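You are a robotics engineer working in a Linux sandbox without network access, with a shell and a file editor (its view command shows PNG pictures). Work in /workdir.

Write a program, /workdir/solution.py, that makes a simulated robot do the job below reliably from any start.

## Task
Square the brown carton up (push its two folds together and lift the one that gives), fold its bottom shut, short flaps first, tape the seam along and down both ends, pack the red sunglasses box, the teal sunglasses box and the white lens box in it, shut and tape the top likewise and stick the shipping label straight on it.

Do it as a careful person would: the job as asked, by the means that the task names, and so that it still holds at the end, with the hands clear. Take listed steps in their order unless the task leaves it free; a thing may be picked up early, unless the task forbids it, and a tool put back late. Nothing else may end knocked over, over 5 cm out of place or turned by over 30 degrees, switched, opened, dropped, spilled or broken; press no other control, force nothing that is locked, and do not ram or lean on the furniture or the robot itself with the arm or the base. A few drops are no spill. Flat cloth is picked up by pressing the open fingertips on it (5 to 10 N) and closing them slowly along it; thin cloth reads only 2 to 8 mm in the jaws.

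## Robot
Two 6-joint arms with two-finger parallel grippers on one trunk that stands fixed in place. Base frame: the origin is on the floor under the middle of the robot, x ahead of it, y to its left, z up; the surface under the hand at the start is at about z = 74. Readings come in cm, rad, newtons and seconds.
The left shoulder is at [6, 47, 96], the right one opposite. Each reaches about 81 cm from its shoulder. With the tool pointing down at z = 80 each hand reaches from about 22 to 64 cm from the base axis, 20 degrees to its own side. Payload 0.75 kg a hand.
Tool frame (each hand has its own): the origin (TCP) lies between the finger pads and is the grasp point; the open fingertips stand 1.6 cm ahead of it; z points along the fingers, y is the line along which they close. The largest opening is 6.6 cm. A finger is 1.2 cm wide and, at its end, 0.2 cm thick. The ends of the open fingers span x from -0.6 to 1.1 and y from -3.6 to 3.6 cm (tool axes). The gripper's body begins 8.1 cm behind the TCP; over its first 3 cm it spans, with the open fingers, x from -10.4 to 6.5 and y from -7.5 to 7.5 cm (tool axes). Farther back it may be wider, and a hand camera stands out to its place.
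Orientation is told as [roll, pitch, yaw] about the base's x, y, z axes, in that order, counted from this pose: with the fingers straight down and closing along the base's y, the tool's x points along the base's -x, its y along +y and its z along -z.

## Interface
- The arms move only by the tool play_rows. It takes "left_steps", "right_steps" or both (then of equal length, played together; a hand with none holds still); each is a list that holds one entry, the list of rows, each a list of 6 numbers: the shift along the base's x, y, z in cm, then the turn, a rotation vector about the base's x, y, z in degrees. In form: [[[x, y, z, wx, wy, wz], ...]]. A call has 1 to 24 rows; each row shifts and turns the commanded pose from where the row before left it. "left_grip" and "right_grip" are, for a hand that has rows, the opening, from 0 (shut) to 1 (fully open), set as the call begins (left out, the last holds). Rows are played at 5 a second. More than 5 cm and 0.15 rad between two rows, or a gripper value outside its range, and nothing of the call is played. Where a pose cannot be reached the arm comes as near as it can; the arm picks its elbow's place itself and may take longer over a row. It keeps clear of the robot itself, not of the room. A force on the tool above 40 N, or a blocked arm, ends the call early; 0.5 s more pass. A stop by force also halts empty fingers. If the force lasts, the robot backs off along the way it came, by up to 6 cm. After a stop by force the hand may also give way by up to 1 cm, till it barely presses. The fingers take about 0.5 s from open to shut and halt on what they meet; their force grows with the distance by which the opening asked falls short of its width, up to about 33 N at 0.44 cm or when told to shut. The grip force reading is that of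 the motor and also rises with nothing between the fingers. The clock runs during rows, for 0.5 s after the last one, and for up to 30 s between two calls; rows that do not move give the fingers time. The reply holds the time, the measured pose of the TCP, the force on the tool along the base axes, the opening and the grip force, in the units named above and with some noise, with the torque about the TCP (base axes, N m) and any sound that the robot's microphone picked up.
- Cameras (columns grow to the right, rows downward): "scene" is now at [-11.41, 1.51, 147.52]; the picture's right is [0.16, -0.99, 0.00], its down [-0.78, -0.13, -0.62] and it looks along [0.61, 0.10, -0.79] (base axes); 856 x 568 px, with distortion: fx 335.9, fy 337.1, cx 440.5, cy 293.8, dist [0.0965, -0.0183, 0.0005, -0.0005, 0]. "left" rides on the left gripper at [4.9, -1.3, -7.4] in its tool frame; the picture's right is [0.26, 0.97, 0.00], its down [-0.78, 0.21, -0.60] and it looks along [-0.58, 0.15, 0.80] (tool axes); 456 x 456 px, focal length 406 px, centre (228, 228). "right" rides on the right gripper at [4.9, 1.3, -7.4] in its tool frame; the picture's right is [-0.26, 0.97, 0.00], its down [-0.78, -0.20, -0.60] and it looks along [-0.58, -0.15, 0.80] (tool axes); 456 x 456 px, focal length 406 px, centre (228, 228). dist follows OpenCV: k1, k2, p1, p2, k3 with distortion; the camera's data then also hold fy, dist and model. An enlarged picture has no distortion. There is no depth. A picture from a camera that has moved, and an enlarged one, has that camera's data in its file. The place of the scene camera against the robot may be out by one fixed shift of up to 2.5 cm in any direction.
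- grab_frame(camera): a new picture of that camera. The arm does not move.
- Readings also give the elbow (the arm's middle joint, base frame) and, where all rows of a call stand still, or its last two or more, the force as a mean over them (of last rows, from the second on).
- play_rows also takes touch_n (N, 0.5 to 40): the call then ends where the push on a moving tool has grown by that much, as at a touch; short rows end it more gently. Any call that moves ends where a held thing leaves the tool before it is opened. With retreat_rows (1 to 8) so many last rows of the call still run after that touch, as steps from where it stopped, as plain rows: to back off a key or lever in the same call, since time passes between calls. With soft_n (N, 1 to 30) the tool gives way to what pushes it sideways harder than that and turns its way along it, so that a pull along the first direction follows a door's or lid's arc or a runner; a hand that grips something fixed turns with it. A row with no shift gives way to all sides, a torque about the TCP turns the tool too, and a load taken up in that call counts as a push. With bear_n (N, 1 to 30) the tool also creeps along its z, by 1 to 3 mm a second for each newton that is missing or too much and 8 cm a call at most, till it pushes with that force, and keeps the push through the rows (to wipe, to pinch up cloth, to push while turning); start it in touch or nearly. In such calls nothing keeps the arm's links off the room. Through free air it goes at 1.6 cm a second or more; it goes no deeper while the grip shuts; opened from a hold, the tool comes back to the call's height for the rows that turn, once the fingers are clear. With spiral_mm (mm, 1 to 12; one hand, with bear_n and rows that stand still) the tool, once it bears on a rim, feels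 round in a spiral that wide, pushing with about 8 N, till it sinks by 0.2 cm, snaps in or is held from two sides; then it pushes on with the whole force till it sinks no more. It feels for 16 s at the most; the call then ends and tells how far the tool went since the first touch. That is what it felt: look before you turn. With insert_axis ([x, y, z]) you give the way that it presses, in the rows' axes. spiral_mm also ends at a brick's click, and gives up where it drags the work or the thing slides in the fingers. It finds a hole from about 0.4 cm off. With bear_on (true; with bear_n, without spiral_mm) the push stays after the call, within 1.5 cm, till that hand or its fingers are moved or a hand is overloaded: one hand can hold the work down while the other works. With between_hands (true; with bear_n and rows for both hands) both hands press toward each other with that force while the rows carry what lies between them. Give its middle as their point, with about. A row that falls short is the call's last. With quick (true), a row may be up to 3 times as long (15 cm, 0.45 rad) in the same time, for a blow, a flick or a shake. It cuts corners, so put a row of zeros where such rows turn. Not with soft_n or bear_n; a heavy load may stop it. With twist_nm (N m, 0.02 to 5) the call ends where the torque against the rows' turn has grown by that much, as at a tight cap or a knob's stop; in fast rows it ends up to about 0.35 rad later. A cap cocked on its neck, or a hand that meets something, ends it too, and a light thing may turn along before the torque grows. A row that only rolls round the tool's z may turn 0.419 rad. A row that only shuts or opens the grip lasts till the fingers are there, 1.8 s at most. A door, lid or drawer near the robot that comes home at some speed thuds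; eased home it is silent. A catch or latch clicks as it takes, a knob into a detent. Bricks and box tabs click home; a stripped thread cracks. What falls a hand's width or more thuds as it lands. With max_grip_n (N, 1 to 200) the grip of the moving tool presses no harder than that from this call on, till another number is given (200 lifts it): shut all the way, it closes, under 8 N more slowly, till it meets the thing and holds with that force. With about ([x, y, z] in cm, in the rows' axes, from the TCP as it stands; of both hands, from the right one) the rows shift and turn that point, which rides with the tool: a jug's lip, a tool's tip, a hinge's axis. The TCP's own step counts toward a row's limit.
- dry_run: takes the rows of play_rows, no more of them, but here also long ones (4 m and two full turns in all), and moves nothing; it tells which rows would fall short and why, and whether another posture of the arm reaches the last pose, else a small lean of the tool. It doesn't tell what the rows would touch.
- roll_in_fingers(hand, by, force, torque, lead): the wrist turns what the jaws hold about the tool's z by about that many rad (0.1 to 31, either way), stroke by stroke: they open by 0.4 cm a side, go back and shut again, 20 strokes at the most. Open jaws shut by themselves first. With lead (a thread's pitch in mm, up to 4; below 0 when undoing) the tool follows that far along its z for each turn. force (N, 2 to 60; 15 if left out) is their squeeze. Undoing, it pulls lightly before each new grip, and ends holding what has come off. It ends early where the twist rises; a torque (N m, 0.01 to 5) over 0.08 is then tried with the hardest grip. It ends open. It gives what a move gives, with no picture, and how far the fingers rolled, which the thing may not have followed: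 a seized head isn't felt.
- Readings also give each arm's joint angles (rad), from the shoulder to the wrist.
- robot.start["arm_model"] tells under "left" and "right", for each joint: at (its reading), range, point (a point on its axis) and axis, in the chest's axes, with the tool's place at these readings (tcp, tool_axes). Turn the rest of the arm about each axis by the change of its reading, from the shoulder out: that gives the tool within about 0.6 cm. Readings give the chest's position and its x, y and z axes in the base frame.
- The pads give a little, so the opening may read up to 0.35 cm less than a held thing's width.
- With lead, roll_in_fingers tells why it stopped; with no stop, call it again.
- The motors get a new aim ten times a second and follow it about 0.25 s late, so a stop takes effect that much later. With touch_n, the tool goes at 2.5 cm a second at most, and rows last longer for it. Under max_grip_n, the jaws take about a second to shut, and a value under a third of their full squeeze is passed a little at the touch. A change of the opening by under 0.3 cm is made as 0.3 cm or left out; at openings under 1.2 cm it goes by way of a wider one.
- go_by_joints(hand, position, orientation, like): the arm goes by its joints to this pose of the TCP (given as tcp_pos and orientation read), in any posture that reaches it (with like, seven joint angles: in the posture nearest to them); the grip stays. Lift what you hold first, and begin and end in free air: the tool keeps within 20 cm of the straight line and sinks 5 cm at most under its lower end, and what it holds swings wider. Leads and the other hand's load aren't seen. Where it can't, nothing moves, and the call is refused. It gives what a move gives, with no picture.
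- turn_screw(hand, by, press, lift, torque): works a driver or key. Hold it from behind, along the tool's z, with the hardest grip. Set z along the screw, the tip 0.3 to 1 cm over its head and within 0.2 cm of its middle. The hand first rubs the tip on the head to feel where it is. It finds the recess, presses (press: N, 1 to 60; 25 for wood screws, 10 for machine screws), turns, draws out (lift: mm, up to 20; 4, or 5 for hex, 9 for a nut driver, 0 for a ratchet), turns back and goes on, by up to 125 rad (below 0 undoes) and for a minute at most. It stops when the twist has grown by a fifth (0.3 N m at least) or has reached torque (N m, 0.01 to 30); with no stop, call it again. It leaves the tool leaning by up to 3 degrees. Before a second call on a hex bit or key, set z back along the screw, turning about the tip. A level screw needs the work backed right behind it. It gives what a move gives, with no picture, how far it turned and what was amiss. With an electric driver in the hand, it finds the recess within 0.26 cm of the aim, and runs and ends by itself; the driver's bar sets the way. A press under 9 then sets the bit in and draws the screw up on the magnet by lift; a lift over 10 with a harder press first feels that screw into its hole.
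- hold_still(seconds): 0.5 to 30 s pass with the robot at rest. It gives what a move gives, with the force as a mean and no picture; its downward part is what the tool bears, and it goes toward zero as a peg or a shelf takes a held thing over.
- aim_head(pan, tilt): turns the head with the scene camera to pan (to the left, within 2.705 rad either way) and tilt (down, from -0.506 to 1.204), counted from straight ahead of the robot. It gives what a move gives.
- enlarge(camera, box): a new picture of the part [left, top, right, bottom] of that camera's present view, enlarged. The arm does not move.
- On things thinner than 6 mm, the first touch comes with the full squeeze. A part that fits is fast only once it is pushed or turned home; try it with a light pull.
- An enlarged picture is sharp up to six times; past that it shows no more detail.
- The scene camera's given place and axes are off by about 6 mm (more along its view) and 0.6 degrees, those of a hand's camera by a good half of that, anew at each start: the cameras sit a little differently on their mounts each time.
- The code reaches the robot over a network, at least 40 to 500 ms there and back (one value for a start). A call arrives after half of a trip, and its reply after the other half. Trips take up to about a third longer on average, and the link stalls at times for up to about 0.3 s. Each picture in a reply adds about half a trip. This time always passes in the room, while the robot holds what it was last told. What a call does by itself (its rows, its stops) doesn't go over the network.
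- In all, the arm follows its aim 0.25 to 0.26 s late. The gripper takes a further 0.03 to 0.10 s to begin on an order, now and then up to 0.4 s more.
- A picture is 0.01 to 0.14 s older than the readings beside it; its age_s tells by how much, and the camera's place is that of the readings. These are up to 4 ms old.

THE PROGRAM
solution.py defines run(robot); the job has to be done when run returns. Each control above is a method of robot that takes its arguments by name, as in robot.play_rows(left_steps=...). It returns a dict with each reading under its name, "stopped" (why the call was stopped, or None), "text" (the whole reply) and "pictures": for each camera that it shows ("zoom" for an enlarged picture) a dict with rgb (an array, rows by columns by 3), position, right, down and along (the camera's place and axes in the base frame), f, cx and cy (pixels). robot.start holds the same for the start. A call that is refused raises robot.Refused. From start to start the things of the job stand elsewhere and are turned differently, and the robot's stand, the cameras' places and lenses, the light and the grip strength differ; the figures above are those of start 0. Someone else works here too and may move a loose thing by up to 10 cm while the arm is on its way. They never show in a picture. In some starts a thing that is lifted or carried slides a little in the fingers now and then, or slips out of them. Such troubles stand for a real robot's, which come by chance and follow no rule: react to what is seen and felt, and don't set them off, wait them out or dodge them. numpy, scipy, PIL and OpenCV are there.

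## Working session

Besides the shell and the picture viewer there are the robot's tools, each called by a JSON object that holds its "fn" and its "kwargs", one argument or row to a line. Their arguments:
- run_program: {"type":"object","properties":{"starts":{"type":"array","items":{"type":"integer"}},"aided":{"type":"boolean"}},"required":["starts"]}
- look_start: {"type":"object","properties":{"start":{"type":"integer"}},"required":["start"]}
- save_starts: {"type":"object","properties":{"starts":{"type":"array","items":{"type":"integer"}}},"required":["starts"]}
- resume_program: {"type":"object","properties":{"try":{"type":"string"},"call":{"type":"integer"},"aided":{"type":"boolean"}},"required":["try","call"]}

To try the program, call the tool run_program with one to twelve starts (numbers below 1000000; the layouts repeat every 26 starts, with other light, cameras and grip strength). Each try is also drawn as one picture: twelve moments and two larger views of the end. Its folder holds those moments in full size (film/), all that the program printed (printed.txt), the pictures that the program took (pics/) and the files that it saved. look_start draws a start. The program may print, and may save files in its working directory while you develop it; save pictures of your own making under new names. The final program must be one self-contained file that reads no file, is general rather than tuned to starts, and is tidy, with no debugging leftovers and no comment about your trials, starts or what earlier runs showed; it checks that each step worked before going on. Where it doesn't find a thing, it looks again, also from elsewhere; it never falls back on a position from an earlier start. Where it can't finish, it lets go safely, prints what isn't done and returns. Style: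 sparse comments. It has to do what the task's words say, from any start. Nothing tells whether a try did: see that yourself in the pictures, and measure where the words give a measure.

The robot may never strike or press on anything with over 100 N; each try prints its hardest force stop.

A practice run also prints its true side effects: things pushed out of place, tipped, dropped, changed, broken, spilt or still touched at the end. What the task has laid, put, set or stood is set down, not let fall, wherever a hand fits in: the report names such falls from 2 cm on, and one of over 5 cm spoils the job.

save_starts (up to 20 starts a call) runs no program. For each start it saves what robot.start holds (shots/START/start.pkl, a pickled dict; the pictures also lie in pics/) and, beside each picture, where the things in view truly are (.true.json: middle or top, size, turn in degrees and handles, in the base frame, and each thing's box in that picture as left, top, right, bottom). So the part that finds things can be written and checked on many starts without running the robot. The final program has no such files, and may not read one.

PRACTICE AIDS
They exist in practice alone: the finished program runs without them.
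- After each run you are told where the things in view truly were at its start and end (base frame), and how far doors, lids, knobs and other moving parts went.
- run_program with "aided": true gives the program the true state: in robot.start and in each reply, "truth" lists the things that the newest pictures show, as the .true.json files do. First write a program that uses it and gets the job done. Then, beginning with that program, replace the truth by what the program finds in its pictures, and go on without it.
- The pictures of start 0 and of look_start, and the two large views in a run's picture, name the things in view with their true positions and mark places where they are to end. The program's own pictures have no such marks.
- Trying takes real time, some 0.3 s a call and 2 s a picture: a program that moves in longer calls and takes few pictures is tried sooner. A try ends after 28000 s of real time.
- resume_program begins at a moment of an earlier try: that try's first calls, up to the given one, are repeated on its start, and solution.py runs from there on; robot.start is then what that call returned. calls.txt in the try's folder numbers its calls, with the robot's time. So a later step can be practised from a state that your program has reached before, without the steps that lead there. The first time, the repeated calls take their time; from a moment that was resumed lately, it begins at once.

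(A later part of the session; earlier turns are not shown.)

```bash
cd /workdir; ls runs | tail -20; wc -l src/*.py
```

```text
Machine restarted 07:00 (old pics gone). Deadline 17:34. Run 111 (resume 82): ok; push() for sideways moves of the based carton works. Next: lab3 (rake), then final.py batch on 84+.
Run 112 lab: rake works on side rest. Run 113 = dev on 84..95
110_start79
110_start80
110_start81
110_start82
110_start83
111_start82
112_start4
112_start7
113_start84
113_start85
113_start86
113_start87
113_start88
113_start89
113_start90
113_start91
113_start92
113_start93
113_start94
113_start95
   483 src/10_core.py
   252 src/20_things.py
   272 src/30_sight.py
   339 src/40_eye.py
   721 src/50_job.py
   298 src/60_tape.py
    99 src/70_label.py
   292 src/80_run.py
   139 src/base.py
  2895 total
```

```bash
cd /workdir; cat src/80_run.py
```

```text
    # ------------------------------------------------------------ the steps: each looks, does what is missing and tells when all is done

    def showings(self, side, view):
        """Varied poses in which the shut fingertips stand out against the table, in an order that is quick to go through."""
        dice, found = np.random.default_rng(len(self.eye.sightings)), []
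        blocks = self.around() + [block((50, 0, TABLE), np.eye(3), (70, 200, 19))]
        dark = ndimage.maximum_filter(blur(view.colour("black"), 1), int(7 * view.pixels_per_cm(vec(40, 0, TABLE))))
        for _ in range(4000):
            p = dice.uniform((24, -60, 86), (50, 25, 102))
            ray, z = unit(p - view.origin), leaning(dice.uniform(-180, 180), dice.uniform(10, 90))[:, 2]
            behind = view.on_plane(view.project(p), TABLE)
            if abs(z @ ray) > cos(45) or view.at(dark, p) > 0.7 or behind[0] > self.near + 46 or not 4 < self.edge - behind[1] < 116:
                continue
            for pose in (tip(p, tool(z, k * np.cross(z, ray))) for k in (1, -1)):
                balls, q = arm_balls(side, *pose)[6:], postures(side, *pose)[0][0]
                d = balls[:, :3] - p
                hiding = (d @ ray < 0) & (np.linalg.norm(np.cross(d, ray), axis=1) < balls[:, 3] + 2.5)
                if not hiding.any() and margin(side, [pose], q)[0] > 20 and merit(side, [pose], blocks, floor=1.5) > 1.5:
                    found.append((q[3], pose))
                    break
            if len(found) == 14:
                break
        return [pose for _, pose in sorted(found, key=lambda f: f[0])], blocks

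    def calibrate(self):
        rig = self.rig
        rig.state = rig.robot.aim_head(pan=0.0, tilt=0.9)
        self.rest()
        self.near, self.edge = self.eye.table()
        view = self.eye.scene()
        for side in SIDES:
            poses, blocks = self.showings(side, view)
            for pose in poses:
                try:
                    rig.travel(side, [pose], blocks, 0)
                except NoWay:
                    continue
                self.eye.fingertips(side)
            self.rest(side)
        self.eye.calibrate()
        if min(sum(s[0] == side for s in self.eye.sightings) for side in SIDES) < 6:
            raise Trouble("the fingertips aren't to be seen")
        self.near, self.edge = self.eye.table()
        self.leaflet, self.packing_place = self.eye.leaflet(), next(self.packing_places())
        return True

    def feel_table(self, side, about):
        """Touches a free place on the table, which tells how far along the camera's view the fingertips truly are."""
        rig, things, options = self.rig, self.around(), []
        for x, y in product(np.arange(max(self.near + 5, 26), 56, 3), np.arange(self.edge - 5, self.edge - 116, -3)):
            p = vec(x, y, TABLE)
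            room = min(distance(p + EZ, b) for b in things)
            for roll in (0, 90, 180, 270) if room > 3.5 else ():
                R = leaning(azimuth(p - SHOULDER[side]), 10, roll)
                options.append((norm(level(p - about, 0)) / 15 + max(0, 6 - room) / 2, [tip(p + 10 * EZ, R), tip(p, R)]))
        path = self.plan(side, options, things)
        self.enter(side, path, 0)
        rig.move({side: shifted(path[1], 3.5 * EZ)}, speed=8)
        p = rig.touch(side, -6.5 * EZ)
        note("table", side, p)
        if p is not None and abs(p[2] - TABLE) < 3:
            self.eye.calibrate(side)
        rig.nudge(side, 8 * EZ)
        self.rest(side)

    def look(self):
        self.rest()
        mishaps = [Carton.lying(PLACE, -90, 90 if self.taped else 20, self.taped > 0), self.station(ON_BOTTOM if self.taped else ON_FLAPS)]
        self.carton = self.eye.carton(self.carton or Carton.lying(PLACE, -90, 2), self.seen + mishaps[:1 + len(self.seen)])
        self.seen = [self.carton]
        return self.carton

    def off(self, goal):
        K = self.carton
        return norm(level(K.middle - goal.middle, 0)) + abs(wrap(K.yaw - goal.yaw, 180)) / 4

    def toward(self, goal, share):
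        K = self.carton
        return Carton(K.middle + share * (goal.middle - K.middle), heading(K.yaw + share * wrap(goal.yaw - K.yaw, 180)))

    def move_tube(self, goal):
        self.done.append("square")
        first_of(self.square, [(self.toward(goal, share),) for share in (1, 0.88, 0.7, 0.4, 0)])

    def prepare(self):
        self.look()
        self.find_gun()
        self.find_label()
        self.find_boxes()
        if "feel" not in self.done:
            self.done.append("feel")
            self.feel_table("left", np.mean([self.items[name].centre for name in BOXES], axis=0))
            return self.feel_table("right", self.items["gun"].at(-10, 6, 0))
        elsewhere, goal = self.flat_spot()
        if self.make_room(goal):
            return False
        if not elsewhere or self.done.count("drag") > 3:
            return True
        self.done.append("drag")
        self.shift_flat(goal)

    def stand(self):
        K = self.look()
        if K.up[2] > 0.5:
            return True
        if K.corner < 65:
            self.open_up()
            self.carton = K = self.eye.carton(self.carton)
        if K.corner >= 26 - 5 * min(3, self.done.count("open")):
            x = max(38, self.near + 13)
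            self.stand_up([Carton(vec(x, y, ON_FLAPS), heading(yaw), corner=45) for y, yaw in ((-5, -62), (-7, -50), (-2, -76), (-5, -76))])

    def shut(self):
        K = self.look()
        goal, cramped, self.cramped = self.station(K.middle[2]), self.cramped, False
        short, long = ([K.flaps[kind, k] for k in (-1, 1)] for kind in ("short", "long"))
        if K.lies:
            self.turn_over() if self.taped else self.stand()
        elif max(short) < 20 and (abs(K.corner - 90) > 4 or self.off(goal) > 3.5 - 2 * cramped and self.done.count("square") < 4):
            self.move_tube(goal)
        elif self.off(goal) > 7 - 5 * cramped:
            self.shift(goal)
        elif min(short) < 22:
            self.fold()
        elif min(short) < 66 and max(long) < 25 and self.done.count("tuck") < 2:
            self.tuck(134 if K.middle[2] == ON_FLAPS else 127)
        elif min(long) < 25 and "press" not in self.done:
            self.bend_long([k for k in (-1, 1) if K.flaps["long", k] < 25], max(long) < 25)
        elif self.done.count("press") < 1 + (min(long) < 42):
            self.press_long()
        else:
            return True

    def tape(self):
        K = self.look()
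        stroke, cramped, self.cramped = Stroke(self.eye, K), self.cramped, False
        (top, ends), goal, strokes = self.tape_seen(stroke), self.station(K.middle[2]), self.done.count("stroke")
        if top.all() and (ends.all() or ends[:, :2].all() and strokes >= 3 or strokes >= 5):
            if not ends[:, :2].all():
                self.undone.append("tape down both ends")
            self.taped += 1
            return True
        if self.done[-1:] == ["stroke"] and top.sum() > 6:
            self.bare += ~ends.all(axis=1)
            self.done.append("check")
        if K.sealed and top.sum() < 4:
            K.flaps = dict(zip(FLAPS, (86.0, 86.0, 55.0, 55.0)))
            return False
        cramped |= roomiest("right", stroke.path())[0] < 10 or postures("right", *stroke.path()[-2])[1] < 2.5
        if self.off(goal) > 2 and (cramped or K.middle[0] < self.near + (8.5 if K.based else 9.5)):
            return self.shift(goal)
        self.rest()
        self.find_gun()
        try:
            self.take_gun()
        except NoPlan:
            return self.fetch_gun()
        self.lay_tape(stroke)
        self.done.append("stroke")
        self.return_gun()

    def tidy(self):
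        self.look()
        return not self.gun_astray() or self.fetch_gun()

    def turn_over(self):
        """Upside down the carton has the same outline as upright: the tape tells them apart."""
        K, P, W = self.look(), self.packing_place, self.station(ON_BOTTOM)
        if K.lies:
            goals = [Carton(P.middle + t * (W.middle - P.middle), heading(P.yaw + t * wrap(W.yaw - P.yaw, 180))) for t in (0, 0.3, 0.6, 1)]
            return first_of(self.stand_up, [(goals,), ([Carton(W.middle - t * vec(1, 2, 0), goals[-1].a) for t in (1, 2, 3)],)])
        inverted = Carton(level(K.middle, ON_FLAPS), K.a, EZ, K.corner, dict.fromkeys(FLAPS, 90.0))
        self.carton = inverted if self.eye.taped_over(inverted) else K if K.based else Carton(level(K.middle, ON_BOTTOM), K.a)
        self.seen = [self.carton]
        if self.carton.based:
            return True
        try:
            first_of(self.tip_over, [(vec(max(40, self.near + 11) + x, y, 0), yaw) for x, y, yaw in ((0, -15, -45), (0, -15, -54), (-2, -16, K.yaw))])
        except NoPlan:
            self.shift(self.station(ON_FLAPS))

    def fill(self):
        K = self.look()
        if set(BOXES) - set(self.items):
            self.packed |= self.eye.inside(self.peek("left", K.middle, far=28), K) - set(self.items)
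            self.rest()
        missing = [name for name in BOXES if name not in self.packed]
        if not missing:
            return True
        if self.off(self.packing_place) > 3 and self.done[-2:] != ["square"] * 2:
            return self.move_tube(self.packing_place)
        try:
            self.find_boxes(missing)
        except Trouble:
            unseen = self.lowered - self.packed - set(self.items)
            if not unseen:
                raise
            self.packed |= unseen
            return False
        self.done.append("pack")
        try:
            self.pack(missing[0], LANES[missing[0]])
        except NoPlan:
            try:
                self.park(missing[0], [self.work_zone()])
            except NoPlan:
                if not self.give_way(missing[0], missing):
                    raise
                self.move_tube(self.packing_place)

    def stick(self):
        K = self.look()
        label = self.eye.label_on(K)
        if label:
            self.rub_label(label)
            if abs(wrap(label.yaw - K.yaw, 90)) > 8:
                self.undone.append("stick the label on straight")
            return True
        held = self.label_hold is not None and self.label_in_hand()
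        if not held:
            self.rest()
            self.find_label()
            try:
                self.take_label()
            except NoPlan:
                return self.shift(Carton(K.middle - 4 * EY, K.a))
            held = self.label_in_hand()
        if not held:
            raise Trouble("the label isn't in the hand")
        self.lay_label(*held)

    def let_go(self):
        """Puts back what the hands hold and takes them away."""
        rig = self.rig
        for side in SIDES:
            with suppress(Trouble, rig.robot.Refused):
                if len(rig.load[side]) and 1 < rig.gap(side) < OPEN - 0.5:
                    rig.nudge(side, 8 * EZ, speed=5)
                    self.put_back(side)
            if rig.load[side] is not LABEL_BALLS:
                with suppress(Trouble):
                    rig.grip(side, max(3.0, min(OPEN, rig.gap(side) + 2)))
                rig.load[side] = NO_LOAD
        self.rest()

    def put_back(self, side):
        if self.source[side] is None:
            return self.return_gun()
        self.enter(side, [shifted(self.source[side], 7 * EZ), self.source[side]])
        self.set_down(side, self.source[side])
        self.rig.nudge(side, 8 * EZ)

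    def persist(self, step, rounds):
        troubles, self.done = 0, []
        for _ in range(rounds):
            try:
                mark(self, step.__name__)
                if step():
                    return
            except (Trouble, self.rig.robot.Refused) as trouble:
                print("%s: %s" % (step.__name__, trouble))
                note("TROUBLE", self.rig.robot.n, trouble)
                troubles, self.cramped = troubles + 1, isinstance(trouble, NoWay)
                with suppress(Trouble, self.rig.robot.Refused):
                    self.let_go()
                if troubles > 6:
                    raise
        raise Trouble("it doesn't come right")

    def steps(self):
        return [("find the hands in the camera's view", self.calibrate, 2), ("make room for the work", self.prepare, 16), ("square the carton up", self.stand, 8),
                ("fold the bottom shut", self.shut, 14), ("tape the bottom", self.tape, 14), ("put the tape gun back", self.tidy, 7),
                ("turn the carton over", self.turn_over, 10), ("pack the boxes", self.fill, 14),
                ("fold the top shut", self.shut, 14), ("tape the top", self.tape, 14), ("put the tape gun back", self.tidy, 7),
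                ("stick the label on", self.stick, 6)]

    def work(self):
        """Does the steps in their order, and gives what isn't done. Only the gun's return can be left for later."""
        steps, failed = self.steps(), {}
        for i, (what, step, rounds) in enumerate(steps):
            try:
                self.persist(step, rounds)
                failed.pop(what, None)
            except (Trouble, self.rig.robot.Refused) as trouble:
                failed[what] = "%s (%s)" % (what, trouble)
                if step != self.tidy:
                    failed.update({later: later for later, _, _ in steps[i + 1:]})
                    break
        with suppress(Trouble, self.rig.robot.Refused):
            self.let_go()
        return self.undone + list(failed.values())
```

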